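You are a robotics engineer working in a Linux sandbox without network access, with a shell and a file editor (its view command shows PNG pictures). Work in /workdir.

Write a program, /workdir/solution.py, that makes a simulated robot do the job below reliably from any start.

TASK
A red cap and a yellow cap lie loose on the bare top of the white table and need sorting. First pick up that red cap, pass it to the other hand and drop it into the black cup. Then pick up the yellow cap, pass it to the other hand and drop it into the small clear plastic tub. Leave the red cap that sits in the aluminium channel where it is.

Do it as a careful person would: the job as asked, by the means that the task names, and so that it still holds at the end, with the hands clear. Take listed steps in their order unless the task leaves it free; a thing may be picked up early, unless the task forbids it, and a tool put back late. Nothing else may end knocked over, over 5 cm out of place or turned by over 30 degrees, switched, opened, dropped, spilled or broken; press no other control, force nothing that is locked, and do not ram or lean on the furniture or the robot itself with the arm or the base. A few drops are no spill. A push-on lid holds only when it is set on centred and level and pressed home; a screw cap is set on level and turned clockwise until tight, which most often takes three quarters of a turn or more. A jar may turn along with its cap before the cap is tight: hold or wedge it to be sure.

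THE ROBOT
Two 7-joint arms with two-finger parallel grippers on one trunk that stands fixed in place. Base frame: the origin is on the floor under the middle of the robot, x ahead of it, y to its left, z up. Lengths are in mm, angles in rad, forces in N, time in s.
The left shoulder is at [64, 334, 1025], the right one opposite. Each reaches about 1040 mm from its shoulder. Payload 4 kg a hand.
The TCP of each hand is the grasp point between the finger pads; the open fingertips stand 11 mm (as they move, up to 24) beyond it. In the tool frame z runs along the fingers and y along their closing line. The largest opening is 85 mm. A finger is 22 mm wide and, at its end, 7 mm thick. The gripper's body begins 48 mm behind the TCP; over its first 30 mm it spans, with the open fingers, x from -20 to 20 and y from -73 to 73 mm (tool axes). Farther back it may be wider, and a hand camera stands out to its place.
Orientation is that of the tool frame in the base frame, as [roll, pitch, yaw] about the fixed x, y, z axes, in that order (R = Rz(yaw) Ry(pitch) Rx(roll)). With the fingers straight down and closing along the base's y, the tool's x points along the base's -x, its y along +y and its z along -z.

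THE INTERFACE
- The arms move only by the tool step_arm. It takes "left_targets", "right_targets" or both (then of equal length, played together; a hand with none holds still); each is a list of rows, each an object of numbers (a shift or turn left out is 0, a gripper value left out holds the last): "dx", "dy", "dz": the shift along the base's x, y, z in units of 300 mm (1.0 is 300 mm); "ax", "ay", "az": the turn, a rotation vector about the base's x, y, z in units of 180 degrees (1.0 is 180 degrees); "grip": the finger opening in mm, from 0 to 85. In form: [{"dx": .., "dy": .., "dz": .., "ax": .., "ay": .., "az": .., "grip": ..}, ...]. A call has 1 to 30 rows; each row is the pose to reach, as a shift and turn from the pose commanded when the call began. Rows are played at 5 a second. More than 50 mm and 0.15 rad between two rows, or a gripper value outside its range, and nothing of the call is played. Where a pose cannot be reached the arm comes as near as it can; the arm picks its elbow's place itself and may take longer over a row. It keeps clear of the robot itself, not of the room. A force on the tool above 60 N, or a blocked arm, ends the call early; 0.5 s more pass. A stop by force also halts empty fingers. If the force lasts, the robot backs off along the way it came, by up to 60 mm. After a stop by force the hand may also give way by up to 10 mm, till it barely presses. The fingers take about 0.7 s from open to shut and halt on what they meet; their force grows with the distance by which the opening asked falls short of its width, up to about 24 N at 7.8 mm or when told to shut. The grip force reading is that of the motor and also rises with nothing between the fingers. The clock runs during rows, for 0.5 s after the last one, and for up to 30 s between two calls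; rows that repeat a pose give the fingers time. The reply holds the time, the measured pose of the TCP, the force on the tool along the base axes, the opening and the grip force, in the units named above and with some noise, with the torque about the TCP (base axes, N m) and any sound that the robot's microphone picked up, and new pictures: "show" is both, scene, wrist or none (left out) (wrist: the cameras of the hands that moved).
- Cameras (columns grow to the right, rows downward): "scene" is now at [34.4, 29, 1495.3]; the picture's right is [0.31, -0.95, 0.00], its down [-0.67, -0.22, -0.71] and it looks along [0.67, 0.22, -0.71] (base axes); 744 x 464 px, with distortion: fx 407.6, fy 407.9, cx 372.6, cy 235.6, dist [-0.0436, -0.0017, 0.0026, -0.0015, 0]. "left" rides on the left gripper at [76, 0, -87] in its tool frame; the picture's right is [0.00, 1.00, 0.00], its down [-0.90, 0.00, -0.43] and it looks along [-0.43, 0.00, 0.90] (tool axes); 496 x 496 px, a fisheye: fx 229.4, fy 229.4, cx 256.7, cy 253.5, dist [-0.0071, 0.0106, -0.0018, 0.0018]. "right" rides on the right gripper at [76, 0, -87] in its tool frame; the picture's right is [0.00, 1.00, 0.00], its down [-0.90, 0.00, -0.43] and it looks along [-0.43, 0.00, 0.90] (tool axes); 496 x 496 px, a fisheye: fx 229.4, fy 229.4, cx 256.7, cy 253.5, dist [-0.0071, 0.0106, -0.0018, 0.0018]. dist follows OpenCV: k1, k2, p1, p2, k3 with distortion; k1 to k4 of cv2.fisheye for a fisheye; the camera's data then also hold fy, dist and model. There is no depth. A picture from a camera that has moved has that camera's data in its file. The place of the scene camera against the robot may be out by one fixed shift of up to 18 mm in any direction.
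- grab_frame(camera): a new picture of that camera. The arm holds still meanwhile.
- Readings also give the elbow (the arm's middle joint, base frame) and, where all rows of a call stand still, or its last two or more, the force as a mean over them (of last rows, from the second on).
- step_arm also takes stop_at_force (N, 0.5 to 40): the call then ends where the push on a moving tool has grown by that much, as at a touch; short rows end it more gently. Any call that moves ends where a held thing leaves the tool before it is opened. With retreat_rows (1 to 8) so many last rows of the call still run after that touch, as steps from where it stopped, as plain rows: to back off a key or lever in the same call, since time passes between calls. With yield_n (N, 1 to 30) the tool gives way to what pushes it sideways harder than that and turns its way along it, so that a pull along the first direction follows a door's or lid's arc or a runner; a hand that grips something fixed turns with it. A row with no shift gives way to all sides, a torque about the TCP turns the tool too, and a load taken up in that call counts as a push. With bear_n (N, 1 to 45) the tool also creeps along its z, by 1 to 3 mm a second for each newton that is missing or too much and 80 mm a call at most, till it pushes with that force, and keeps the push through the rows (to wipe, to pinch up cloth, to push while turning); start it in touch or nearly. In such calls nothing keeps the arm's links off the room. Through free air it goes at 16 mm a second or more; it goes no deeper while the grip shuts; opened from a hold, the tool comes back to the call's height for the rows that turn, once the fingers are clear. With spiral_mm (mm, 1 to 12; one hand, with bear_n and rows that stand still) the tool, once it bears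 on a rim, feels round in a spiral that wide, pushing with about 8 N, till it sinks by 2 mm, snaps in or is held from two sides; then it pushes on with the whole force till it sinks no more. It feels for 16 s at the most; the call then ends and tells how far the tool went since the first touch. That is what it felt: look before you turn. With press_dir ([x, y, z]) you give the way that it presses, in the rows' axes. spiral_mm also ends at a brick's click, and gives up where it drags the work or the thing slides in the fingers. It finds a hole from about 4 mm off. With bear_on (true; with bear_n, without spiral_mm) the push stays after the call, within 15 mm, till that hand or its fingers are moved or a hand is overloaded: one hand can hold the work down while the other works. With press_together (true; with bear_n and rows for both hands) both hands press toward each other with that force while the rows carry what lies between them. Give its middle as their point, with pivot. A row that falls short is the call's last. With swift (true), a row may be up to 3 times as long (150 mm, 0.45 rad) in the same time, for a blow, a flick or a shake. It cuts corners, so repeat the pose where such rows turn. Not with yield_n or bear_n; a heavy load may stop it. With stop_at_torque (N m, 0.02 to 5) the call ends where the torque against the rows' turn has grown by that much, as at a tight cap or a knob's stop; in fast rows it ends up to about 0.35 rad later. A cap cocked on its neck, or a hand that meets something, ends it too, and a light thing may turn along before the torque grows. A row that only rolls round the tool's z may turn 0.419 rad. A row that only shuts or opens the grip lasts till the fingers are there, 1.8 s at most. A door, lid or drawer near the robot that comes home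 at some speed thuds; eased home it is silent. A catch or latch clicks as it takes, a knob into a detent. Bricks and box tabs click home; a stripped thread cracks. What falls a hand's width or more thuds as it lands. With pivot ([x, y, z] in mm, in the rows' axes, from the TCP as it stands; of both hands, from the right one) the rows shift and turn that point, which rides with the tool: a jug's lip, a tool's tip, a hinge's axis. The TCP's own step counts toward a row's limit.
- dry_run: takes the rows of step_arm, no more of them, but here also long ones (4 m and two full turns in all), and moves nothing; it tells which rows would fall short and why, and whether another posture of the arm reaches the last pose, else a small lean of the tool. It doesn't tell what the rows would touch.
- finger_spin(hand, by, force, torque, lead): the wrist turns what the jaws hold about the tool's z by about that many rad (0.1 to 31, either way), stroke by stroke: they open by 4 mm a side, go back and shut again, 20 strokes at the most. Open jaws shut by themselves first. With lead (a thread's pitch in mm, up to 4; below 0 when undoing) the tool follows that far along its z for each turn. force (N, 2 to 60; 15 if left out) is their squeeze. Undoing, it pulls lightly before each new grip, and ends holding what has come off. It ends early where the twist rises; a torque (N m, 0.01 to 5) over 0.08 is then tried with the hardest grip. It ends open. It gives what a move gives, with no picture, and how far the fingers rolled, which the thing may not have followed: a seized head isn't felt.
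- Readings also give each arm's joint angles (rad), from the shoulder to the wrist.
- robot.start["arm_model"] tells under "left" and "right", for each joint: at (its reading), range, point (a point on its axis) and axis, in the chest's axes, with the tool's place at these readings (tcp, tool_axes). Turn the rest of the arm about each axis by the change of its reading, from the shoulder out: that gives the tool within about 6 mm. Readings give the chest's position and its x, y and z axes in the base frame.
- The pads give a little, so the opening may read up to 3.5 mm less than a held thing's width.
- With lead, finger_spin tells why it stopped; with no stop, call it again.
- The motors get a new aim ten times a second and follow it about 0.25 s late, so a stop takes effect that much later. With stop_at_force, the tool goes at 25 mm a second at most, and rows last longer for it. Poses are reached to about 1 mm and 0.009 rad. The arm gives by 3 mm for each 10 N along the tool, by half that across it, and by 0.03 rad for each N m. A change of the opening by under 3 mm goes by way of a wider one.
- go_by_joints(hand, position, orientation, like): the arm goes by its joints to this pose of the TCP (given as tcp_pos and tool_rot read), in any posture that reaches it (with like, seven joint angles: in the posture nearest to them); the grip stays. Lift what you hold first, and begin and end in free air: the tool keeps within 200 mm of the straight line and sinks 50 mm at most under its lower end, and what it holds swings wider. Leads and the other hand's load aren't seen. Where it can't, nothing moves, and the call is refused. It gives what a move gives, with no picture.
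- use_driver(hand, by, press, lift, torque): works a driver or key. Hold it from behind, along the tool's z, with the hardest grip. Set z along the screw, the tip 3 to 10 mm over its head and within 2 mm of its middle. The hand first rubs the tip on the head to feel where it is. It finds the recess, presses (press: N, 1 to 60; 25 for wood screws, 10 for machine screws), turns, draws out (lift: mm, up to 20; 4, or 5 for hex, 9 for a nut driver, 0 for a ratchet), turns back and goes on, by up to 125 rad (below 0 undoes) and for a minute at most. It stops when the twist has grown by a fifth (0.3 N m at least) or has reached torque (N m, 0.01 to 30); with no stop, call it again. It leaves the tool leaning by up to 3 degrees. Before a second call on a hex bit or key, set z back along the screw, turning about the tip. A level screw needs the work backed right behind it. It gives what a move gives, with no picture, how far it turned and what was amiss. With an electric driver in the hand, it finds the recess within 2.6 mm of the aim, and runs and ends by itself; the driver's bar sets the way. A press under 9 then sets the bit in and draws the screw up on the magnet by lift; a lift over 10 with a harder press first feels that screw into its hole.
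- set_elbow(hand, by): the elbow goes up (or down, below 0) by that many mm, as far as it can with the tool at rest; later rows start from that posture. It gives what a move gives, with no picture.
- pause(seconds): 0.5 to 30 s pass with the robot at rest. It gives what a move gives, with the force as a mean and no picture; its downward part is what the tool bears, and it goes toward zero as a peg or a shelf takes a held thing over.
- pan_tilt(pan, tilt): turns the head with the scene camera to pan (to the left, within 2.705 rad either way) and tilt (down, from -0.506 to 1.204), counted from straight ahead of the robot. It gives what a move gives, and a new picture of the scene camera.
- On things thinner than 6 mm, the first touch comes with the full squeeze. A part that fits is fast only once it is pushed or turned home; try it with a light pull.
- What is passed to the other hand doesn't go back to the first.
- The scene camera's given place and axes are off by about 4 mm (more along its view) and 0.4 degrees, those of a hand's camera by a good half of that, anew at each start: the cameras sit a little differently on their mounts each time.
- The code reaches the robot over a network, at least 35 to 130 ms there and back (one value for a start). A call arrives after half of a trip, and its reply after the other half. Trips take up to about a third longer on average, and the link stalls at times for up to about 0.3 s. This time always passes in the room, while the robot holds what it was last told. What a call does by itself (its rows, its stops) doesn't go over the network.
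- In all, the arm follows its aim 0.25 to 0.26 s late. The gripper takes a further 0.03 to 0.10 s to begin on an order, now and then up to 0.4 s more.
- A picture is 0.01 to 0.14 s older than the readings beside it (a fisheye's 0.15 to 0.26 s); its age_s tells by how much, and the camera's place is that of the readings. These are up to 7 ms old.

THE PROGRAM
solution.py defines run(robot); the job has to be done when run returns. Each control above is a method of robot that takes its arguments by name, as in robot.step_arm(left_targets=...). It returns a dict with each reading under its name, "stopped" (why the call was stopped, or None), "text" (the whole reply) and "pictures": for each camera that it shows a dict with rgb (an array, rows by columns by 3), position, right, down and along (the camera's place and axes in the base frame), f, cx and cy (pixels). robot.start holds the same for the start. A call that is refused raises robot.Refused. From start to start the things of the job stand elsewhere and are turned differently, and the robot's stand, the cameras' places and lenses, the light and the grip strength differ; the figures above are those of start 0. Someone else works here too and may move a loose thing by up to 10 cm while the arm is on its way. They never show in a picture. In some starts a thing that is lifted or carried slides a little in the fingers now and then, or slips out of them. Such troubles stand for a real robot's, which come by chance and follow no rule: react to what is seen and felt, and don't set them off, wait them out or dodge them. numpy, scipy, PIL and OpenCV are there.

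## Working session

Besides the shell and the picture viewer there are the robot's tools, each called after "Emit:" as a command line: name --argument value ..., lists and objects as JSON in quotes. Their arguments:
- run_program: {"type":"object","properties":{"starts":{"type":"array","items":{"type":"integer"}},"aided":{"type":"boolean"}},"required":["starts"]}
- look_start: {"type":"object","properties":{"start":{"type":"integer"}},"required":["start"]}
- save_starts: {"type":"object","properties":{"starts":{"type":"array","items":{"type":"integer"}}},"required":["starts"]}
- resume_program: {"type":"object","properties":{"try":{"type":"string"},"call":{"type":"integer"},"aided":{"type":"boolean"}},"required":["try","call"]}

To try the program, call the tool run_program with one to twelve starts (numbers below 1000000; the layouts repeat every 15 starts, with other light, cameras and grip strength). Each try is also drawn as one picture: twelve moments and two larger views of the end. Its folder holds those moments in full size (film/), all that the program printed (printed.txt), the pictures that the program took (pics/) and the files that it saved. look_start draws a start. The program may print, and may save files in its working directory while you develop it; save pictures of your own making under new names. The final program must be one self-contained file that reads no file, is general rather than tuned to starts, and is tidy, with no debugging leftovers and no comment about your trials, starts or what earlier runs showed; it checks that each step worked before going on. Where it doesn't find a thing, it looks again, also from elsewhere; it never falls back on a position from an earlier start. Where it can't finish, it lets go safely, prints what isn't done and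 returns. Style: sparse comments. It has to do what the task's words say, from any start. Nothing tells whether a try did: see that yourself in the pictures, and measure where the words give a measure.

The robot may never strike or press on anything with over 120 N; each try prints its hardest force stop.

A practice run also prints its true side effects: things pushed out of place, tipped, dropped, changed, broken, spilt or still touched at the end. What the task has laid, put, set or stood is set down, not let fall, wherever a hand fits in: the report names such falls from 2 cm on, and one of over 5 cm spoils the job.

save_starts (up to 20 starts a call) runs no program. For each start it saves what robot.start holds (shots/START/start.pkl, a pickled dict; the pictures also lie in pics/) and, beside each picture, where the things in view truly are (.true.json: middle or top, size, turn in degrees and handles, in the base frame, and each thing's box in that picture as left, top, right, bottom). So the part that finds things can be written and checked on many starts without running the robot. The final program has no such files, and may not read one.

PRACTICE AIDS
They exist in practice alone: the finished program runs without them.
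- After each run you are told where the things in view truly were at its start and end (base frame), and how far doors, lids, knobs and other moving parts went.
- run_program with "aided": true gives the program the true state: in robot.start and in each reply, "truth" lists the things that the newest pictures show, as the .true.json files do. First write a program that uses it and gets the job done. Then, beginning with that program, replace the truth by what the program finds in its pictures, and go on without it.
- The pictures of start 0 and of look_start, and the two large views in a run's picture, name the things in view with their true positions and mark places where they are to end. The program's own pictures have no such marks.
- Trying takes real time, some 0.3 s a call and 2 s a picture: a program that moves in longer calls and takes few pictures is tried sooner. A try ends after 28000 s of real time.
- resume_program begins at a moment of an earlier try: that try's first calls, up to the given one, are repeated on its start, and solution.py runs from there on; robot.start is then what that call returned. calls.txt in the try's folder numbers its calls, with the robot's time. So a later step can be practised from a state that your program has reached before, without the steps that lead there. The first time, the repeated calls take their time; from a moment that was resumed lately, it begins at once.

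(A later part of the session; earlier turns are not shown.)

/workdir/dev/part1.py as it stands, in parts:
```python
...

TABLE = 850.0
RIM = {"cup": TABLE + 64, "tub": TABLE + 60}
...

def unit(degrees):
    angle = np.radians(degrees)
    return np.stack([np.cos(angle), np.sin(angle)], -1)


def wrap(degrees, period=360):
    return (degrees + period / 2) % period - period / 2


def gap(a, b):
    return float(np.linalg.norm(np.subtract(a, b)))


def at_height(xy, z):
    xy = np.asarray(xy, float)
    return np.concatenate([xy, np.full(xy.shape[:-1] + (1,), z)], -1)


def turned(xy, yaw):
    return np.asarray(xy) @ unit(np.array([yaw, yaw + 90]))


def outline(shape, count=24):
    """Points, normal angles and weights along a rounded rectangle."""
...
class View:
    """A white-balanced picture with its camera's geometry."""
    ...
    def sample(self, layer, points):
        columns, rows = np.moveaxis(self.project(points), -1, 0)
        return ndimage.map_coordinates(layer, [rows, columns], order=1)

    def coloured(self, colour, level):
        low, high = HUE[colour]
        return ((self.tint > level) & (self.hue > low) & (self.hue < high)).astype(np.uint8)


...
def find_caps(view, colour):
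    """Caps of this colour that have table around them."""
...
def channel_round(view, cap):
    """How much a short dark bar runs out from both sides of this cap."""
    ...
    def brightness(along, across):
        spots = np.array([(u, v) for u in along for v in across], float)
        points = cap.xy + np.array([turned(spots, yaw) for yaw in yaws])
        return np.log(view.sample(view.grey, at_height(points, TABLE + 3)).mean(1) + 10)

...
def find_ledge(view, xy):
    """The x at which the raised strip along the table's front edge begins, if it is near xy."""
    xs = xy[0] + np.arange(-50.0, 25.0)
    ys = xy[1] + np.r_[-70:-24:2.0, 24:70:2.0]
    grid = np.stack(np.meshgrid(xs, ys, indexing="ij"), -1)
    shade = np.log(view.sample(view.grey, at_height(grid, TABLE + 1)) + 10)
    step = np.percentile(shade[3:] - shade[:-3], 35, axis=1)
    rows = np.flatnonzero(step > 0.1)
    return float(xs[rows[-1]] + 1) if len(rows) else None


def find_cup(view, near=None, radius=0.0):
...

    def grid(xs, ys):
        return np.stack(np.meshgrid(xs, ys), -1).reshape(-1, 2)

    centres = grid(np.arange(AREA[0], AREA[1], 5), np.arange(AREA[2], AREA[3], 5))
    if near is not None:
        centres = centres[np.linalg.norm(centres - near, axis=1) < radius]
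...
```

```bash
cd /workdir && cat > dev/part2.py <<'E'


FINDERS = {"cup": (find_cup, 0.8), "tub": (find_tub, 0.55)}


def lies_in(view, colour, name, container):
    """Whether a cap's worth of this colour shows inside a container seen from above."""
    spots = grid(np.arange(-66.0, 67), np.arange(-32.0, 33))
    if name == "cup":
        points = at_height(container.xy + spots[np.linalg.norm(spots, axis=1) < 28], RIM["cup"])
    else:
        points = at_height(container.xy + turned(spots, container.yaw), TABLE + FLANGE)
    shown = view.sample(view.coloured(colour, 0.11), points) & (view.sample(view.grey, points) > 12)
    return shown.sum() > 120


def body_points(name, thing):
    """Points on the outer walls of a thing that stands on the table."""
    rim = RIM.get(name, TABLE + 12) - TABLE
    shape = {"cup": (CUP_RADIUS + 1,) * 3, "tub": np.add(TUB, 2), "channel": CHANNEL}.get(name, CAP)
    rings = [(shape, height) for height in np.linspace(0, rim, 7)]
    if name == "tub":
        rings += [(shape - 12 * (1 - height / rim) - 3, height) for height in np.linspace(0, rim, 7)]
    return np.vstack([at_height(thing.xy + turned(outline(size, 12)[0], thing.yaw), TABLE + height)
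                      for size, height in rings])


def spin(axis, degrees):
    return Rotation.from_rotvec(np.radians(degrees) * np.asarray(axis)).as_matrix()


def rotation_vector(start, end):
    return Rotation.from_matrix(end @ start.T).as_rotvec()


def pointing_down(yaw):
    return spin(UP, yaw) @ np.diag([1.0, -1.0, -1.0])


def finger_length(opening):
    """How far the fingertips stand beyond the TCP."""
    return np.sqrt(57.15 ** 2 - (opening / 2 - 6.2) ** 2) - 33.15


def shifted(pose, offset):
    return Pose(pose.position + offset, pose.axes)


def to_wrist(hand, pose):
    return pose.position - WRIST * pose.axes[:, 2] - SHOULDER[hand]


def in_reach(hand, pose):
    return np.linalg.norm(to_wrist(hand, pose)) < REACH


def bearing(hand, xy):
    x, y = xy[:2] - SHOULDER[hand][:2]
    return np.degrees(np.arctan2(y, x))


def reaching(hand, point, tool_point, yaw=None):
    """The most upright pose that brings a point of the tool to a point of the room."""
    heading = bearing(hand, point)
    yaw = heading if yaw is None else heading + wrap(yaw - heading, 180)
    for lean in range(0, 62, 2):
        axes = spin(at_height(unit(heading - 90), 0), lean) @ pointing_down(yaw)
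        pose = Pose(point - axes @ tool_point, axes)
        if in_reach(hand, shifted(pose, 25 * UP)):
            return pose
    raise Setback(f"the {hand} hand cannot reach that far")


def clearance(points, tips, axes, opening):
    """The least distance from these points to the fingers, their links, the body and the camera."""
    if not len(points):
        return np.inf
    half = opening / 2
    boxes = np.array([[0, -5, 11, half + 8, 5], [0, -24, 11, half + 13, 14], [0, -42, 14, half + 28, 4],
                      [0, -58, 20, half + 35, 13], [0, -170, 40, 70, 100], [75, -140, 25, 25, 52]])
    centres = np.insert(boxes[:, :2], 1, 0, axis=1)
    beyond = np.abs(((points - tips) @ axes)[:, None] - centres) - boxes[:, 2:]
    return (np.linalg.norm(np.maximum(beyond, 0), axis=2) + np.minimum(beyond.max(2), 0)).min()


def plan_grasp(hand, cap, obstacles, ledge, failed):
    """The plainest grasp across the cap's flange that leaves room round the hand."""
    heading = bearing(hand, cap.xy)
    options = []
    for quarter, skew, lean, margin in product(range(4), (0, 12, -12, 24, -24), range(-20, 56, 4), (18, 11)):
        yaw = cap.yaw + 90 * quarter + skew
        twist = abs(wrap(yaw - heading))
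        span, other = (30, 24) if quarter % 2 else (24, 30)
        opening = np.abs(unit(skew)) @ [span, other] + margin
        axes = pointing_down(yaw) @ spin([0, 1, 0], lean)
        tips = at_height(cap.xy, TABLE + 11 * abs(np.sin(np.radians(lean))))
        tips[:2] += unit(yaw) * np.sign(lean) * np.clip(abs(lean) / 3 - 5, 0, 7)
        pose = Pose(tips - finger_length(opening) * axes[:, 2], axes)
        if twist < 115 and in_reach(hand, shifted(pose, 60 * UP)):
            again = sum(gap(xy, cap.xy) < 15 and abs(wrap(yaw - old, 180)) < 30 for xy, old in failed)
            cost = abs(lean) + 2 * abs(skew) + twist / 8 + 10 * (span < other) + 18 - margin + 50 * again
            options.append((cost, tips, Grasp(pose, yaw, lean, span, opening)))
    if not options:
        raise Setback(f"the {hand} hand cannot reach the cap")
    best, least = None, np.inf
    for cost, tips, grasp in sorted(options, key=lambda option: option[0]):
        if cost > least:
            break
        for points, wanted, weight in ((obstacles, 10, 6), (ledge, 2, 6)):
            cost += weight * max(0, wanted - clearance(points, tips, grasp.pose.axes, grasp.opening))
        if cost < least:
            best, least = grasp, cost
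    return best


class Arms:
    """Checked moves of the two hands."""

    def __init__(self, robot):
        self.robot = robot
        self.state = robot.start
        self.holder = None

    def call(self, control, **arguments):
        try:
            self.state = getattr(self.robot, control)(**arguments)
        except self.robot.Refused as refusal:
            raise Setback(f"{control} was refused: {refusal}") from refusal
        if self.holder and self.opening(self.holder) < EMPTY:
            self.holder = None
            raise Setback("the cap slipped out of the fingers")
        return self.state["stopped"]

    def look(self, camera):
        return View(self.robot.grab_frame(camera=camera)["pictures"][camera])

    def opening(self, hand):
        return self.state[f"{hand}_gripper_width"]

    def pose(self, hand):
        return Pose(np.array(self.state[f"{hand}_tcp_pos"], float),
                    Rotation.from_euler("xyz", self.state[f"{hand}_tool_rot"]).as_matrix())

    def grip(self, hand, opening):
        self.call("step_arm", **{f"{hand}_targets": [{"grip": float(opening)}] * 4})

    def move(self, goals, step=30, rest=2, touch=None, opening=None):
        """Go straight to the goals. With touch (N), tell whether the tool met something."""
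        starts = {hand: self.pose(hand) for hand in goals}
        changes = {hand: (goal.position - starts[hand].position, rotation_vector(starts[hand].axes, goal.axes))
                   for hand, goal in goals.items()}
        count = max(max(np.linalg.norm(shift) / step, np.linalg.norm(turn) / 0.11) for shift, turn in changes.values())
        count = min(int(count) + 1, 30 - rest)
        arguments = {"stop_at_force": touch} if touch else {}
        for hand, (shift, turn) in changes.items():
            rows = arguments[f"{hand}_targets"] = []
            for part in np.minimum(np.arange(1, count + rest + 1) / count, 1):
                axes = Rotation.from_rotvec(part * turn).as_matrix() @ starts[hand].axes
                arm = to_wrist(hand, Pose(starts[hand].position + part * shift, axes))
                excess = arm * max(0, 1 - (REACH + 8) / np.linalg.norm(arm))
                values = np.r_[(part * shift - excess) / 300, part * turn / np.pi]
                rows.append(dict(zip(("dx", "dy", "dz", "ax", "ay", "az"), values.tolist())))
                if opening and hand != self.holder:
                    rows[-1]["grip"] = float(opening)
        stopped = self.call("step_arm", **arguments)
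        if stopped and touch:
            return True
        if stopped or any(gap(self.pose(hand).position, goal.position) > 25 for hand, goal in goals.items()):
            raise Setback(stopped or "a hand fell short of its goal")
        return False

    def settle(self, hand, goal):
        for _ in range(3):
            if gap(self.pose(hand).position, goal.position) < 1.3:
                break
            self.move({hand: goal}, step=8, rest=1)

    def route(self, hand, goal):
        """The swing of the fingers and the roll about them that lead to a goal without winding the wrist up."""
        start = self.pose(hand)
        normal = np.cross(start.axes[:, 2], goal.axes[:, 2])
        sine = np.linalg.norm(normal) + 1e-9
        swing = np.degrees(np.arctan2(sine, start.axes[:, 2] @ goal.axes[:, 2]))
        rest = (spin(normal / sine, swing) @ start.axes).T @ goal.axes
        wound = SIDE[hand] * np.degrees(self.state[f"{hand}_joint angles"][6])
        roll = wrap(wound + np.degrees(np.arctan2(rest[1, 0], rest[0, 0]))) - wound

        def waypoint(part):
            return Pose(start.position + part * (goal.position - start.position),
                        spin(normal / sine, part * swing) @ start.axes @ spin(UP, part * roll))

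        return waypoint, np.hypot(swing, roll)

    def travel(self, goals, opening=None):
        """Go through free air in legs, with the elbows kept high."""
        routes = {hand: self.route(hand, goal) for hand, goal in goals.items()}
        legs = int(max(angle for _, angle in routes.values()) / 50) + 1
        for leg in range(1, legs + 1):
            self.move({hand: waypoint(leg / legs) for hand, (waypoint, _) in routes.items()},
                      rest=2 * (leg == legs), opening=opening)
            for hand in goals:
                self.raise_elbow(hand)

    def raise_elbow(self, hand):
        line = to_wrist(hand, self.pose(hand))
        line /= np.linalg.norm(line)
        upper = self.state[f"{hand}_elbow"] - SHOULDER[hand]
        out = upper - (upper @ line) * line
        headroom = np.linalg.norm(out) * np.linalg.norm(line[:2]) - out[2]
        if headroom > 25:
            self.call("set_elbow", hand=hand, by=float(headroom - 5))

    def withdraw(self, hand, distance):
        pose = self.pose(hand)
        self.move({hand: shifted(pose, -distance * pose.axes[:, 2])}, step=20, rest=0)

    def park(self, *hands):
        away = [hand for hand in hands if gap(self.pose(hand).position, PARK[hand]) > 20]
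        if away:
            self.travel({hand: Pose(PARK[hand], pointing_down(0)) for hand in away}, opening=85)

    def unwind(self):
        self.move({hand: Pose(PARK[hand], self.pose(hand).axes) for hand in SIDE}, step=40, rest=0)
        for hand in SIDE:
            self.call("go_by_joints", hand=hand, position=PARK[hand].tolist(),
                      orientation=[np.pi, 0.0, 0.0], like=POSTURE)


class Sorter:
    """The job, with what is known so far of the table."""

    def __init__(self, robot):
        self.arms = Arms(robot)
        self.places = {}
        self.failed = []
        self.held = None

    def spot(self, view, name, near=None):
        """Find a thing in a picture and remember its place."""
        if name in FINDERS:
            finder, least = FINDERS[name]
            found = [thing for thing in [finder(view, near, 130)] if thing.score > least]
        else:
            found = self.loose_caps(view, name)
        if not found:
            return None
        self.places[name] = max(found, key=lambda t: t.score - (0 if near is None else gap(t.xy, near) / 100))
        return self.places[name]

    def loose_caps(self, view, colour):
        caps = find_caps(view, colour)
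        if colour == "red" and not view.fisheye:
            for bar in [channel_round(view, cap) for cap in caps]:
                if bar.score > max(0.5, self.places.get("channel", bar).score - 0.3):
                    self.places["channel"] = bar
        if caps and "channel" in self.places:
            distances = [gap(cap.xy, self.places["channel"].xy) for cap in caps]
            if colour == "red" and min(distances) < 70:
                caps.pop(int(np.argmin(distances)))
        return caps

    def views(self):
        """Pictures of the table: from the head first, then from each free hand."""
        for pan, tilt in ((0.0, 0.8), (0.45, 0.9), (-0.45, 0.9)):
            self.arms.call("pan_tilt", pan=pan, tilt=tilt)
            yield self.arms.look("scene")
        for hand in [hand for hand in SIDE if hand != self.arms.holder and not self.arms.holder]:
            for x, y in ((600, 280), (820, 250), (800, 0), (600, -30)):
                yield self.view_from_above(hand, np.array([x, y * SIDE[hand]]), TABLE + 260)
            self.arms.park(hand)

    def survey(self, wanted):
        """Look until the wanted things are found; tell which are not."""
        names = ["red", "yellow", "cup", "tub"]
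        for name in names:
            self.places.pop(name, None)
        for view in self.views():
            for name in names:
                if name not in self.places:
                    self.spot(view, name)
            if all(name in self.places for name in wanted):
                break
        self.arms.park(*[hand for hand in SIDE if hand != self.arms.holder])
        return [name for name in wanted if name not in self.places]

    def above(self, hand, xy, height, yaw=None):
        return reaching(hand, at_height(xy, height), np.array([45.0, 0.0, 24.0]), yaw)

    def view_from_above(self, hand, xy, height, yaw=None):
        self.arms.travel({hand: self.above(hand, xy, height, yaw)}, opening=85)
        return self.arms.look(hand)

    def inspect(self, hand, name):
        """Centre a hand's camera over a thing; return the thing and the picture."""
        for height in (125, 135, 220, 135):
            aim = self.places[name]
            view = self.view_from_above(hand, aim.xy, TABLE + height + 10 * (name in RIM),
                                        aim.yaw + 90 if name == "tub" else None)
            thing = self.spot(view, name, aim.xy)
            if thing and gap(thing.xy, aim.xy) < 50:
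                return thing, view
        raise Setback(f"the {hand} camera does not find the {TITLE[name]}")

    def plan(self, hand, colour, view):
        cap = self.places[colour]
        for name in RIM:
            if name in self.places and gap(self.places[name].xy, cap.xy) < 300:
                self.spot(view, name, self.places[name].xy)
        obstacles = np.vstack([body_points(name, thing) for name, thing in self.places.items() if name != colour])
        obstacles = obstacles[np.linalg.norm(obstacles[:, :2] - cap.xy, axis=1) < 160]
        edge = find_ledge(view, cap.xy) if cap.xy[0] < 640 else None
        ledge = [] if edge is None else at_height(grid(edge - np.arange(0, 18, 3),
                                                       cap.xy[1] + np.arange(-45, 45, 3)), TABLE + 2.5)
        return plan_grasp(hand, cap, obstacles, ledge, self.failed)

    def approach(self, hand, colour):
        """Bring the open fingers just above the cap, following it if it has been moved."""
        arms = self.arms
        cap, view = self.inspect(hand, colour)
        grasp = None
        for _ in range(5):
            cap, chosen = self.places[colour], self.plan(hand, colour, view)
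            if grasp and gap(chosen.pose.position, grasp.pose.position) < 8 \
                    and np.linalg.norm(rotation_vector(chosen.pose.axes, grasp.pose.axes)) < 0.15:
                break
            grasp = chosen
            arms.travel({hand: shifted(grasp.pose, CLEAR * UP)}, opening=grasp.opening)
            view = arms.look(hand)
            if not self.spot(view, colour, cap.xy):
                raise Setback(f"the {TITLE[colour]} is no longer in view")
        grasp = chosen
        arms.move({hand: shifted(grasp.pose, CLEAR * UP)}, opening=grasp.opening, rest=1)
        self.failed.append((cap.xy, grasp.yaw))
        if arms.move({hand: shifted(grasp.pose, 16 * UP)}, step=5, touch=4):
            raise Setback("the hand met something above the cap")
        seen = self.spot(arms.look(hand), colour, cap.xy)
        if seen and gap(seen.xy, cap.xy) > 9:
            raise Setback(f"the {TITLE[colour]} has been moved")
        arms.settle(hand, shifted(grasp.pose, 16 * UP))
        return cap, grasp

    def pick(self, hand, colour):
        arms = self.arms
        cap, grasp = self.approach(hand, colour)
        touched = arms.move({hand: shifted(arms.pose(hand), -23 * UP)}, step=2, rest=0, touch=4)
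        height = arms.pose(hand).position[2] - grasp.pose.position[2]
        if not touched or height > FLANGE - 0.7:
            raise Setback("the fingertips did not reach the table beside the cap")
        growth = (finger_length(grasp.span) - finger_length(grasp.opening)) * -grasp.pose.axes[2, 2]
        arms.move({hand: shifted(arms.pose(hand), (growth + 0.2) * UP)})
        arms.grip(hand, 0)
        if not EMPTY < arms.opening(hand) < 33:
            arms.grip(hand, grasp.opening)
            raise Setback("the fingers did not close on the cap")
        pose = arms.pose(hand)
        along = unit(grasp.yaw)
        underside = at_height(cap.xy, TABLE) - grasp.pose.position
        underside = at_height(along * (underside[:2] @ along), TABLE - pose.position[2])
        self.held = Hold(underside @ grasp.pose.axes, grasp.lean)
        arms.holder = hand
        self.failed.clear()
        del self.places[colour]
        arms.move({hand: shifted(pose, CLEAR * UP)}, step=12, rest=1)

    def free_spots(self):
        """Places over the middle of the table, those far from other things first."""
        def cost(xy):
            room = min(gap(xy, thing.xy) for thing in self.places.values())
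            return 0.4 * abs(xy[1] - 120) + 0.3 * abs(xy[0] - 720) - min(room, 190)

        return sorted(grid(np.arange(640.0, 761, 40), np.arange(120.0, 241, 40)), key=cost)

    def meeting(self, giver, taker):
        """Poses that bring the hands tip to tip, their fingers crossed at right angles."""
        toward = at_height(unit(-SIDE[giver] * (90 + self.held.lean / 2)), 0)
        level = np.cross(UP, toward) * SIDE[giver]
        giving = np.c_[level, np.cross(toward, level), toward] @ spin([0, 1, 0], self.held.lean)
        taking = np.c_[UP, np.cross(UP, toward), -toward]
        for xy in self.free_spots():
            centre = at_height(xy, MEETING_HEIGHT)
            poses = {giver: Pose(centre - giving @ self.held.underside, giving),
                     taker: Pose(centre + (finger_length(27) + 45) * toward, taking)}
            if all(in_reach(hand, pose) for hand, pose in poses.items()):
                return poses
        raise Setback("the hands cannot meet")

    def pass_over(self, giver, taker, colour):
        arms = self.arms
        poses = self.meeting(giver, taker)
        arms.travel(poses, opening=54)
        axes = poses[taker].axes
        for depth in (11, 15):
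            giving = arms.pose(giver)
            centre = giving.position + giving.axes @ self.held.underside
            shapes = cap_shapes(arms.look(taker), colour, centre + FLANGE / 2 * axes[:, 2], axes)
            offset = next((shape.xy[1] for shape in shapes if np.linalg.norm(shape.xy) < 20), 0.0)
            centre += (offset - np.clip(offset, -2, 2)) * axes[:, 1]
            facing = Pose(centre - finger_length(27) * axes[:, 2], axes)
            arms.move({taker: shifted(facing, -10 * axes[:, 2])}, step=12)
            arms.settle(taker, shifted(facing, -10 * axes[:, 2]))
            arms.move({taker: shifted(arms.pose(taker), (10 + depth) * axes[:, 2])}, step=4, touch=6)
            arms.grip(taker, 0)
            if EMPTY < arms.opening(taker) < 34:
                break
            arms.grip(taker, 54)
            arms.move({taker: poses[taker]}, step=12)
        else:
            raise Setback("the other hand did not get hold of the cap")
        arms.holder = taker
        arms.grip(giver, 52)

    def drop(self, hand, name):
        """Let the cap go in the mouth of its container."""
        arms = self.arms
        container, _ = self.inspect(hand, name)
        yaw = container.yaw + 90 if name == "tub" else None
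        pose = reaching(hand, at_height(container.xy, RIM[name] + 12), np.array([0.0, 0.0, 18.0]), yaw)
        arms.move({hand: shifted(pose, 18 * UP)}, step=20)
        if FINDERS[name][0](arms.look(hand), container.xy, 15).score < 0.35:
            raise Setback(f"the {TITLE[name]} has been moved")
        arms.settle(hand, shifted(pose, 18 * UP))
        if arms.move({hand: shifted(arms.pose(hand), -(18 + DEPTH[name]) * UP)}, step=5, touch=4):
            raise Setback(f"the hand met the {TITLE[name]}")
        arms.holder = None
        arms.grip(hand, arms.opening(hand) + 10)
        arms.move({hand: shifted(pose, 35 * UP)}, step=15, rest=0)

    def arrived(self, hand, colour, name):
        container, view = self.inspect(hand, name)
        return lies_in(view, colour, name, container)

    def recover(self):
        """Back the hands out of wherever they are and park those that are empty."""
        for hand in SIDE:
            pose = self.arms.pose(hand)
            if pose.position[2] < MEETING_HEIGHT + 20:
                rise = TABLE + CLEAR + 30 - pose.position[2]
                self.arms.withdraw(hand, np.clip(rise / max(-pose.axes[2, 2], 0.6), 45, 130))
        self.arms.park(*[hand for hand in SIDE if hand != self.arms.holder])

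    def choose_hands(self, colour, name):
        def stretch(hands):
            return max(gap(SHOULDER[hand][:2], self.places[thing].xy) for hand, thing in zip(hands, (colour, name)))

        hands = ("left", "right")
        return hands[::-1] if stretch(hands[::-1]) < stretch(hands) - 60 else hands

    def sort(self, colour, name):
        arms, passed = self.arms, False
        for attempt in range(ATTEMPTS):
            try:
                if attempt:
                    self.recover()
                missing = self.survey([name] if arms.holder or passed else [colour, name])
                if missing:
                    raise Setback(f"the {TITLE[missing[0]]} is not to be seen")
                if not arms.holder and passed:
                    if self.arrived(taker, colour, name):
                        return True
                    arms.park(taker)
                    if self.survey([colour, name]):
                        raise Setback(f"the {TITLE[colour]} is not to be seen")
                    self.pick(taker, colour)
                elif not arms.holder:
                    giver, taker = self.choose_hands(colour, name)
                    self.pick(giver, colour)
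                if not passed:
                    self.pass_over(giver, taker, colour)
                    passed = True
                    arms.withdraw(giver, 50)
                    arms.park(giver)
                self.drop(taker, name)
                if self.arrived(taker, colour, name):
                    return True
                raise Setback(f"the {TITLE[colour]} is not in the {TITLE[name]}")
            except Setback as setback:
                print(f"{TITLE[colour]}: {setback}")
        return False

    def let_go(self):
        """Set a cap that is still held down on a free part of the table."""
        arms, hand = self.arms, self.arms.holder
        if hand:
            pose = reaching(hand, at_height(self.free_spots()[0], TABLE + CLEAR), np.array([0.0, 0.0, 24.0]))
            arms.travel({hand: pose})
            arms.move({hand: shifted(pose, -CLEAR * UP)}, step=4, touch=4)
            arms.holder = None
            arms.grip(hand, 45)


def run(robot):
    sorter = Sorter(robot)
    todo = list(JOBS)
    try:
        sorter.arms.unwind()
        while todo and sorter.sort(*todo[0]):
            todo.pop(0)
            sorter.arms.park(*SIDE)
    except Setback as setback:
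        print(setback)
    if todo:
        for step in (sorter.recover, sorter.let_go, sorter.recover):
            try:
                step()
            except Setback as setback:
                print(setback)
    for colour, name in todo:
        print(f"Not done: the {TITLE[colour]} has not been passed over and dropped into the {TITLE[name]}.")
E
python3 - <<'E'
s=open('/workdir/dev/part1.py').read()
a=s.index("TABLE = 850.0"); b=s.index("def unit(")
s=s[:a]+'''JOBS = (("red", "cup"), ("yellow", "tub"))
TITLE = {"red": "red cap", "yellow": "yellow cap", "cup": "black cup", "tub": "clear tub"}
ATTEMPTS = 8

TABLE = 850.0
AREA = (430.0, 1100.0, -520.0, 750.0)
RIM = {"cup": TABLE + 64, "tub": TABLE + 60}
DEPTH = {"cup": 0.0, "tub": 35.0}
CAP = (15.0, 12.0, 4.0)  # half length, half width, corner radius
TUB = (79.0, 43.0, 24.0)
CHANNEL = (80.0, 17.0, 2.0)
CUP_RADIUS = 32.0
FLANGE = 5.0
HUE = {"red": (-0.6, 0.3), "yellow": (0.42, 1.25)}

SIDE = {"left": 1, "right": -1}
SHOULDER = {hand: np.array([64.0, 334.0 * side, 1025.0]) for hand, side in SIDE.items()}
PARK = {hand: np.array([420.0, 470.0 * side, 1160.0]) for hand, side in SIDE.items()}
POSTURE = [-0.4, 0.3, 0.0, 1.3, 0.0, 1.55, 0.4]
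WRIST = 310.0  # from the TCP back to the wrist's centre
REACH = 724.0  # from the shoulder to the wrist's centre
CLEAR = 80.0  # fingertips this far above the table pass over the cup and the tub
MEETING_HEIGHT = TABLE + 155
EMPTY = 4.0
UP = np.array([0.0, 0.0, 1.0])

Thing = namedtuple("Thing", "xy yaw score")
Pose = namedtuple("Pose", "position axes")
Grasp = namedtuple("Grasp", "pose yaw lean span opening")
Hold = namedtuple("Hold", "underside lean")


class Setback(Exception):
    """A step did not work."""


'''+s[b:]
s=s.replace('''    def grid(xs, ys):
        return np.stack(np.meshgrid(xs, ys), -1).reshape(-1, 2)

''','').replace('''def turned(xy, yaw):''','''def grid(xs, ys):
    return np.stack(np.meshgrid(xs, ys), -1).reshape(-1, 2)


def turned(xy, yaw):''').replace('''    grid = np.stack(np.meshgrid(xs, ys, indexing="ij"), -1)
    shade = np.log(view.sample(view.grey, at_height(grid, TABLE + 1)) + 10)
''','''    spots = np.stack(np.meshgrid(xs, ys, indexing="ij"), -1)
    shade = np.log(view.sample(view.grey, at_height(spots, TABLE + 1)) + 10)
''').replace('''        spots = np.array([(u, v) for u in along for v in across], float)
        points = cap.xy + np.array([turned(spots, yaw) for yaw in yaws])''','''        points = cap.xy + np.array([turned(grid(along, across), yaw) for yaw in yaws])''')
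open('/workdir/dev/part1.py','w').write(s)
E
cat > dev/wrap.py <<'E'


# ---- dev wrapper ----
import pickle, builtins, sys, traceback
_log=open('log.txt','w'); _pics=[]
def _p(*a): builtins.print(*a,file=_log,flush=True)
def print(*a): builtins.print(*a); _p('##',*a)
def _where():
    f=sys._getframe(2); n=[]
    while f and f.f_code.co_name not in('sort','run'):
        if f.f_code.co_name not in('call','<lambda>','w','look'): n.append(f.f_code.co_name)
        f=f.f_back
    return '/'.join(n[::-1])
class _Proxy:
    def __init__(s,r): s.r=r; s.start=r.start; s.Refused=r.Refused; s.st=r.start; s.n=0
    def __getattr__(s,name):
        def w(**k):
            tag=_where(); s.n+=1
            k=_fault(s,name,tag,k) or k
            rep=getattr(s.r,name)(**k)
            if name=='grab_frame':
                c=k['camera']; p=dict(rep['pictures'][c]); p['png']=cv2.imencode('.png',p.pop('rgb'))[1]
                _pics.append(dict(cam=c,tag=tag,pic=p,st={a:b for a,b in s.st.items() if a not in('pictures','text')},truth={}))
                _p(s.n,'pic',len(_pics)-1,c,tag)
            else:
                s.st=rep
                hs=[h for h in SIDE if h+'_targets' in k or k.get('hand')==h]
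                heard=[l for l in rep['text'].split('\n') if l.startswith('heard')]
                for h in hs: _p(s.n,rep['clock'],tag,name[:3] if name!='step_arm' else '',h[0],np.round(rep[h+'_tcp_pos'],1).tolist(),'F',np.round(rep[h+'_contact_force']).astype(int).tolist(),'w',rep[h+'_gripper_width'],np.round(rep[h+'_joint angles'],1).tolist(),'el',np.round(rep[h+'_elbow']).astype(int).tolist(),*heard,(rep['stopped'] or '')[:70])
            return rep
        return w
def _trace(owner,name,fmt):
    g=owner if isinstance(owner,dict) else None
    f=g[name] if g else getattr(owner,name)
    def w(*a,**k):
        r=f(*a,**k); _p('   >',name,fmt(a,r)); return r
    if g: g[name]=w
    else: setattr(owner,name,w)
_t=lambda t: None if t is None else (np.round(t.xy,1).tolist(),round(t.yaw),round(t.score,2))
_trace(Sorter,'spot',lambda a,r:(a[2],_t(r)))
_trace(globals(),'plan_grasp',lambda a,r:(round(r.yaw),r.lean,r.span,round(r.opening),'ledge',len(a[3]),'obst',len(a[2])))
_trace(globals(),'lies_in',lambda a,r:r)
_cs=cap_shapes
def cap_shapes(v,c,o,ax):
    r=_cs(v,c,o,ax)
    if ax[2,2]<.5: _p('   > in hand',[_t(t) for t in r[:3]])
    return r
def _fault(s,name,tag,k): return None
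_run=run
def run(robot):
    try: _run(_Proxy(robot))
    except Exception: _p(traceback.format_exc()); raise
    finally: pickle.dump(_pics,open('log.pkl','wb'))
E
cat > dev/build.sh <<'E'
#!/bin/sh
cd /workdir
if [ "$1" = final ]; then cat dev/part1.py dev/part2.py > solution.py
else cat dev/part1.py dev/part2.py dev/wrap.py $1 > solution.py; fi
python3 -m py_compile solution.py
E
chmod +x dev/build.sh; dev/build.sh; python3 -m pyflakes dev/part1.py 2>&1 | head -3
```

```text
python3.13: No module named pyflakes
```

Emit:
run_program --starts '[8]'

```text
start 8: the program ran to its end; ended at 159 s after 80 calls; force stops 0; side effects: none; picture: runs/008_start8/film.png
truly, at the start (base frame, mm): red plastic cap middle [694.0, 79.0, 855.0], turned -175.0 degrees; sorting cup middle [736.0, -202.0, 882.0], turned -133.0 degrees; yellow plastic cap middle [521.0, -17.0, 855.0], turned -134.0 degrees; spare parts box middle [583.0, 116.0, 880.0], turned 90.0 degrees
truly, at the end (base frame, mm): sorting cup middle [736.0, -202.0, 882.0], turned -133.0 degrees; yellow plastic cap middle [588.0, 120.0, 859.0], turned -92.0 degrees; spare parts box middle [583.0, 116.0, 880.0], turned 90.0 degrees; sensor cable middle [670.0, -643.0, 838.0]
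truly, parts that move: pen release button slides from 0 (shut) to 2 (open) mm: -0 at the start, -0 to -0 on the way, -0 at the end; vacuum regulator knob turns from -60 (shut) to 60 (open) degrees: -0 at the start, -0 to -0 on the way, -0 at the end; top right table drawer slides from 0 (shut) to 380 (open) mm: 0 at the start, 0 to 0 on the way, 0 at the end
```

```bash
cd /workdir && cut -c1-215 runs/008_start8/log.txt
```

```text
1 7.2 unwind/move  l [421.1, 469.5, 1158.5] F [0, 0, 0] w 85.3 [-1.2, 0.5, -1.4, 1.3, 0.5, 1.8, 3.1] el [115, 499, 1406] 
1 7.2 unwind/move  r [422.2, -470.5, 1162.0] F [0, 1, 1] w 85.0 [-1.2, 0.6, -1.7, 1.3, 0.7, 1.9, 2.8] el [139, -562, 1367] 
2 16.5 unwind go_ l [420.0, 470.2, 1160.5] F [0, 0, 0] w 85.3 [-0.4, 0.2, -0.0, 1.3, 0.0, 1.7, 0.4] el [125, 365, 1437] 
3 24.4 unwind go_ r [419.8, -470.2, 1160.1] F [0, 0, 1] w 85.0 [-0.4, 0.2, -0.0, 1.3, 0.0, 1.7, 0.4] el [123, -360, 1441] 
5 pic 0 scene survey/views
   > spot ('red', ([705.7, 84.2], 4, np.float64(-0.86)))
   > spot ('yellow', ([527.4, -13.7], 45, np.float64(-0.69)))
   > spot ('cup', ([749.0, -203.0], 0, 1.0))
   > spot ('tub', ([588.0, 124.0], 84, 0.66))
6 31.0 pick/approach/inspect/view_from_above/travel/move  l [664.5, 101.6, 998.5] F [0, 0, 1] w 85.3 [0.3, 0.9, -0.2, 0.6, 0.1, 1.7, -0.0] el [381, 232, 1279] 
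7 pic 1 left pick/approach/inspect/view_from_above
   > spot ('red', ([697.1, 81.7], 5, np.float64(-0.36)))
   > spot ('cup', None)
   > spot ('tub', ([606.0, 120.0], 92, 0.59))
   > plan_grasp (5, 0, 24, 42, 'ledge', 0, 'obst', 1829)
8 33.5 pick/approach/travel/move  l [695.7, 81.4, 951.9] F [0, 0, 0] w 42.2 [0.4, 1.1, -0.1, 0.4, 0.1, 1.7, -0.5] el [409, 205, 1226] 
9 pic 2 left pick/approach
   > spot ('red', ([696.5, 82.6], 6, np.float64(-0.37)))
   > spot ('cup', None)
   > spot ('tub', None)
   > plan_grasp (6, 0, 24, 42, 'ledge', 0, 'obst', 1855)
10 34.9 pick/approach/move  l [696.9, 82.5, 952.3] F [-1, 0, 1] w 42.2 [0.4, 1.1, -0.1, 0.4, 0.1, 1.7, -0.5] el [407, 205, 1222] 
11 38.6 pick/approach/move  l [696.2, 82.2, 888.8] F [1, 1, 0] w 42.2 [0.3, 1.1, -0.1, 0.6, 0.1, 1.5, -0.5] el [411, 211, 1225] 
12 pic 3 left pick/approach
   > spot ('red', ([696.7, 82.2], 5, np.float64(-0.41)))
13 41.8 pick/move  l [696.6, 81.4, 872.3] F [1, 0, 2] w 43.0 [0.3, 1.1, -0.1, 0.6, 0.1, 1.4, -0.5] el [412, 211, 1222] stopped in row 12 (left hand): the force on the tool changed by as muc
14 43.1 pick/move  l [697.0, 81.4, 873.1] F [0, 0, 1] w 42.3 [0.3, 1.1, -0.1, 0.6, 0.1, 1.4, -0.5] el [413, 209, 1220] 
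15 44.7 pick/grip  l [697.9, 81.6, 874.1] F [2, 0, 3] w 23.9 [0.3, 1.1, -0.1, 0.6, 0.1, 1.4, -0.5] el [413, 210, 1221] 
16 46.9 pick/move  l [695.6, 82.9, 952.2] F [1, 0, 0] w 23.9 [0.4, 1.1, -0.1, 0.4, 0.1, 1.7, -0.5] el [408, 207, 1223] 
17 49.2 pass_over/travel/move  l [718.3, 101.6, 970.6] F [0, 1, 0] w 23.9 [0.0, 1.0, -0.4, 0.6, -0.2, 1.4, -0.2] el [417, 331, 1252] 
17 49.2 pass_over/travel/move  r [533.2, -295.3, 1106.4] F [1, 0, 0] w 54.4 [-0.4, 0.4, -0.2, 1.2, -0.4, 1.6, 0.7] el [221, -402, 1404] 
18 51.6 pass_over/travel/move  l [738.7, 123.9, 988.5] F [0, 0, -1] w 23.9 [-0.3, 1.2, -0.6, 0.7, -0.5, 1.4, 0.1] el [428, 437, 1194] 
18 51.6 pass_over/travel/move  r [645.3, -120.7, 1058.9] F [0, 0, -1] w 54.4 [-0.3, 0.8, -0.5, 1.1, -0.7, 1.3, 1.3] el [349, -436, 1311] 
19 54.2 pass_over/travel/move  l [760.7, 144.5, 1004.6] F [0, 0, 0] w 23.9 [-0.3, 1.5, -0.8, 0.5, -0.7, 1.6, 0.2] el [455, 469, 1067] 
19 54.2 pass_over/travel/move  r [762.6, 48.1, 1005.8] F [0, 0, -1] w 54.4 [-0.1, 1.4, -0.7, 0.6, -0.9, 1.3, 1.9] el [473, -365, 1086] 
20 56.0 pass_over/travel/raise_elbow set l [760.6, 144.1, 1004.8] F [0, 0, 0] w 23.9 [-0.3, 1.4, -0.4, 0.5, -1.1, 1.6, 0.3] el [460, 441, 1088] 
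21 57.8 pass_over/travel/raise_elbow set r [762.5, 48.2, 1006.1] F [0, 1, 0] w 54.4 [0.0, 1.4, -0.3, 0.6, -1.3, 1.4, 1.9] el [473, -327, 1108] 
22 pic 4 right pass_over
   > in hand [([-3.7, -2.4], 93, np.float64(-0.37))]
23 59.9 pass_over/move  r [760.5, 88.3, 1004.7] F [-1, 0, -1] w 54.4 [0.1, 1.4, -0.3, 0.5, -1.3, 1.3, 1.9] el [474, -302, 1104] 
24 60.9 pass_over/settle/move  r [760.6, 86.3, 1005.1] F [0, 0, 0] w 54.4 [0.1, 1.4, -0.3, 0.5, -1.3, 1.3, 1.9] el [472, -305, 1105] 
25 63.1 pass_over/move  r [757.9, 107.8, 1004.3] F [0, 1, 0] w 54.4 [0.1, 1.4, -0.3, 0.5, -1.3, 1.3, 1.9] el [474, -291, 1100] 
26 65.0 pass_over/grip  r [757.1, 108.0, 1004.5] F [-3, -2, 0] w 30.0 [0.1, 1.4, -0.3, 0.5, -1.3, 1.3, 1.9] el [474, -291, 1100] 
27 66.8 pass_over/grip  l [760.3, 145.1, 1004.9] F [0, 0, 1] w 52.0 [-0.3, 1.4, -0.4, 0.5, -1.1, 1.6, 0.3] el [458, 442, 1091] 
28 68.0 withdraw/move  l [761.6, 193.9, 1004.6] F [0, 0, 1] w 52.0 [-0.3, 1.5, -0.4, 0.3, -1.1, 1.7, 0.2] el [460, 458, 1068] 
29 70.3 park/travel/move  l [589.8, 332.2, 1081.9] F [0, 0, 0] w 84.5 [-0.5, 0.7, -0.1, 1.0, -0.7, 1.7, 0.4] el [298, 454, 1349] 
30 72.9 park/travel/move  l [419.6, 469.6, 1158.6] F [0, 1, 0] w 84.5 [-0.4, 0.2, 0.0, 1.3, -0.0, 1.7, 0.4] el [128, 362, 1439] 
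31 75.1 drop/inspect/view_from_above/travel/move  r [741.5, 0.7, 1004.5] F [0, 0, 0] w 30.0 [0.1, 1.1, -0.0, 0.7, -1.1, 1.4, 1.2] el [431, -306, 1223] 
32 77.1 drop/inspect/view_from_above/travel/move  r [723.0, -106.5, 1009.2] F [0, 0, 0] w 30.0 [0.2, 1.0, 0.3, 0.6, -0.7, 1.6, 0.6] el [399, -273, 1268] 
33 79.6 drop/inspect/view_from_above/travel/move  r [702.7, -211.0, 1004.8] F [0, 0, 0] w 30.0 [0.3, 0.9, 0.6, 0.6, -0.5, 1.7, 0.2] el [376, -224, 1277] 
34 pic 5 right drop/inspect/view_from_above
   > spot ('cup', ([735.0, -204.0], 0, 1.0))
35 81.4 drop/move  r [732.7, -204.4, 961.9] F [0, 0, 0] w 30.0 [0.3, 1.0, 0.6, 0.5, -0.5, 1.7, 0.1] el [413, -231, 1233] 
36 pic 6 right drop
37 82.7 drop/settle/move  r [734.6, -204.3, 962.0] F [0, -1, 0] w 30.0 [0.3, 1.1, 0.6, 0.4, -0.5, 1.7, 0.1] el [412, -231, 1231] 
38 84.5 drop/move  r [734.6, -203.6, 945.0] F [0, 0, 0] w 30.0 [0.3, 1.1, 0.6, 0.5, -0.5, 1.6, 0.1] el [412, -222, 1233] 
39 86.1 drop/grip  r [734.7, -203.8, 944.3] F [1, 0, -1] w 40.6 [0.3, 1.1, 0.6, 0.5, -0.5, 1.6, 0.1] el [412, -222, 1233] 
40 87.5 drop/move  r [735.0, -203.6, 978.3] F [0, 0, 0] w 40.2 [0.3, 1.1, 0.5, 0.4, -0.5, 1.7, 0.1] el [414, -244, 1227] 
41 89.0 arrived/inspect/view_from_above/travel/move  r [692.3, -211.3, 1007.4] F [0, 1, 0] w 85.5 [0.3, 0.9, 0.6, 0.6, -0.4, 1.7, 0.2] el [379, -226, 1280] 
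42 pic 7 right arrived/inspect/view_from_above
   > spot ('cup', ([734.5, -204.0], 0, 1.0))
   > lies_in True
43 93.0 park/travel/move  r [418.2, -470.3, 1163.5] F [1, 0, 0] w 85.5 [0.2, 0.2, 0.7, 1.3, -0.1, 1.7, 0.5] el [146, -321, 1435] 
45 pic 8 scene survey/views
   > spot ('red', None)
   > spot ('yellow', ([527.3, -13.7], 46, np.float64(-0.74)))
   > spot ('cup', ([749.0, -203.0], 0, 1.0))
   > spot ('tub', ([590.0, 124.0], 92, 0.78))
46 99.5 pick/approach/inspect/view_from_above/travel/move  r [490.2, -40.2, 997.5] F [0, 0, 1] w 85.5 [0.8, 0.5, 0.4, 1.3, -0.2, 1.3, 0.2] el [215, -177, 1384] 
47 pic 9 right pick/approach/inspect/view_from_above
   > spot ('yellow', ([519.6, -19.7], 47, np.float64(-0.38)))
   > spot ('cup', None)
   > spot ('tub', ([580.0, 110.0], 92, 0.65))
   > plan_grasp (47, -8, 24, 42, 'ledge', 180, 'obst', 1080)
48 101.7 pick/approach/travel/move  r [522.2, -16.6, 954.3] F [0, 0, 0] w 42.5 [0.7, 0.8, 0.3, 1.0, -0.2, 1.5, 0.3] el [280, -131, 1325] 
49 pic 10 right pick/approach
   > spot ('yellow', ([520.4, -19.5], 46, np.float64(-0.36)))
   > spot ('cup', None)
   > spot ('tub', None)
   > plan_grasp (46, -4, 24, 42, 'ledge', 180, 'obst', 1081)
50 103.4 pick/approach/move  r [521.5, -18.5, 952.8] F [1, 0, 0] w 42.5 [0.8, 0.7, 0.3, 1.1, -0.2, 1.4, 0.3] el [268, -142, 1340] 
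51 107.0 pick/approach/move  r [521.7, -18.6, 888.6] F [0, 0, -1] w 42.5 [0.8, 0.8, 0.3, 1.2, -0.2, 1.2, 0.4] el [277, -128, 1324] 
52 pic 11 right pick/approach
   > spot ('yellow', ([521.5, -18.9], 46, np.float64(-0.36)))
53 109.6 pick/move  r [521.6, -18.3, 874.9] F [0, 0, 0] w 42.5 [0.8, 0.8, 0.3, 1.3, -0.2, 1.2, 0.4] el [281, -132, 1320] stopped in row 9 (right hand): the force on the tool changed by as muc
54 110.8 pick/move  r [521.8, -18.2, 876.9] F [0, -1, 0] w 42.6 [0.8, 0.8, 0.3, 1.3, -0.2, 1.2, 0.4] el [281, -132, 1320] 
55 112.7 pick/grip  r [521.8, -18.2, 877.0] F [0, 0, 1] w 24.1 [0.8, 0.8, 0.3, 1.3, -0.2, 1.2, 0.4] el [281, -132, 1320] 
56 114.9 pick/move  r [522.5, -18.8, 956.6] F [1, 0, 0] w 24.1 [0.7, 0.7, 0.3, 1.1, -0.2, 1.4, 0.3] el [268, -142, 1342] 
57 117.1 pass_over/travel/move  l [519.6, 377.7, 1106.3] F [1, 0, 0] w 54.0 [-0.5, 0.5, -0.1, 1.2, -0.4, 1.7, 0.9] el [230, 425, 1399] 
57 117.1 pass_over/travel/move  r [589.0, 17.9, 973.7] F [-1, 0, 0] w 24.1 [0.4, 0.7, 0.2, 1.1, -0.6, 1.2, 0.4] el [323, -218, 1336] 
58 119.1 pass_over/travel/move  l [621.8, 278.5, 1056.3] F [0, 0, 0] w 54.0 [-0.5, 0.9, -0.4, 1.0, -0.7, 1.6, 1.4] el [337, 496, 1299] 
58 119.1 pass_over/travel/move  r [653.7, 55.2, 988.4] F [0, 0, -1] w 24.1 [0.2, 0.9, -0.0, 1.1, -1.1, 1.2, 0.5] el [392, -276, 1276] 
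59 121.6 pass_over/travel/move  l [722.5, 190.5, 1004.6] F [0, -1, 0] w 54.0 [-0.4, 1.4, -0.6, 0.7, -0.9, 1.6, 1.9] el [437, 499, 1108] 
59 121.6 pass_over/travel/move  r [721.0, 92.8, 1005.2] F [1, 0, -1] w 24.1 [0.1, 1.3, -0.3, 0.8, -1.4, 1.3, 0.5] el [465, -302, 1140] 
60 pic 12 left pass_over
   > in hand [([1.6, -4.3], 92, np.float64(-0.47))]
61 123.7 pass_over/move  l [723.4, 152.7, 1005.4] F [1, 0, 0] w 54.0 [-0.4, 1.4, -0.6, 0.7, -0.9, 1.6, 1.9] el [440, 484, 1116] 
62 125.9 pass_over/move  l [722.9, 132.5, 1005.9] F [0, 0, 0] w 54.0 [-0.3, 1.4, -0.6, 0.7, -0.9, 1.5, 2.0] el [443, 478, 1121] 
63 127.7 pass_over/grip  l [722.6, 132.5, 1005.9] F [-3, 0, 0] w 30.1 [-0.3, 1.4, -0.6, 0.7, -0.9, 1.5, 2.0] el [443, 478, 1121] 
64 129.6 pass_over/grip  r [720.7, 93.3, 1005.5] F [-1, 0, -1] w 52.1 [0.1, 1.3, -0.3, 0.8, -1.4, 1.3, 0.5] el [461, -303, 1142] 
65 130.8 withdraw/move  r [722.8, 44.5, 1005.3] F [0, 1, 1] w 52.1 [0.0, 1.3, -0.3, 0.8, -1.4, 1.4, 0.5] el [465, -333, 1146] 
66 133.7 park/travel/move  r [570.0, -215.0, 1082.8] F [0, 0, 0] w 85.1 [-0.2, 0.6, 0.1, 1.3, -0.8, 1.6, 0.4] el [279, -368, 1383] 
67 136.9 park/travel/move  r [420.4, -467.6, 1158.2] F [0, -1, 1] w 85.1 [-0.2, 0.2, 0.3, 1.3, -0.0, 1.7, 0.4] el [130, -349, 1438] 
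68 138.9 drop/inspect/view_from_above/travel/move  l [662.1, 125.4, 1009.2] F [0, 0, 0] w 30.1 [-0.3, 0.9, -0.4, 1.1, -0.8, 1.3, 1.3] el [383, 428, 1279] 
69 141.1 drop/inspect/view_from_above/travel/move  l [597.1, 115.4, 1006.1] F [0, 0, 0] w 30.1 [0.1, 0.6, -0.1, 1.3, -0.5, 1.2, 0.5] el [306, 322, 1367] 
70 143.5 drop/inspect/view_from_above/travel/move  l [534.7, 107.6, 1009.5] F [1, 0, 0] w 30.1 [0.6, 0.5, 0.2, 1.2, -0.1, 1.4, -0.4] el [244, 218, 1385] 
71 pic 13 left drop/inspect/view_from_above
   > spot ('tub', ([584.0, 120.0], 88, 0.95))
72 145.6 drop/move  l [582.7, 120.7, 958.8] F [0, 1, 0] w 30.1 [0.5, 0.7, 0.2, 1.2, -0.1, 1.3, -0.3] el [296, 212, 1354] 
73 pic 14 left drop
74 146.9 drop/settle/move  l [584.5, 120.3, 957.8] F [-1, -1, 0] w 30.1 [0.5, 0.7, 0.2, 1.2, -0.1, 1.3, -0.3] el [296, 211, 1352] 
75 150.1 drop/move  l [585.8, 119.8, 903.4] F [0, 0, 1] w 30.1 [0.5, 0.7, 0.2, 1.3, -0.1, 1.2, -0.2] el [309, 206, 1338] 
76 151.8 drop/grip  l [585.3, 120.0, 903.4] F [0, 0, 0] w 40.6 [0.5, 0.7, 0.2, 1.3, -0.1, 1.2, -0.2] el [310, 205, 1339] 
77 153.4 drop/move  l [584.1, 120.7, 978.4] F [0, 0, 1] w 40.6 [0.5, 0.7, 0.2, 1.1, -0.1, 1.4, -0.3] el [291, 215, 1355] 
78 154.8 arrived/inspect/view_from_above/travel/move  l [537.7, 121.1, 1008.2] F [0, -1, 0] w 84.8 [0.5, 0.5, 0.2, 1.3, -0.1, 1.4, -0.3] el [251, 228, 1387] 
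79 pic 15 left arrived/inspect/view_from_above
   > spot ('tub', ([584.0, 120.0], 88, 0.96))
   > lies_in True
80 159.0 park/travel/move  l [422.0, 470.6, 1157.1] F [1, 0, 0] w 84.8 [-0.1, 0.2, 0.4, 1.3, -0.1, 1.7, 0.5] el [141, 339, 1439] 
```

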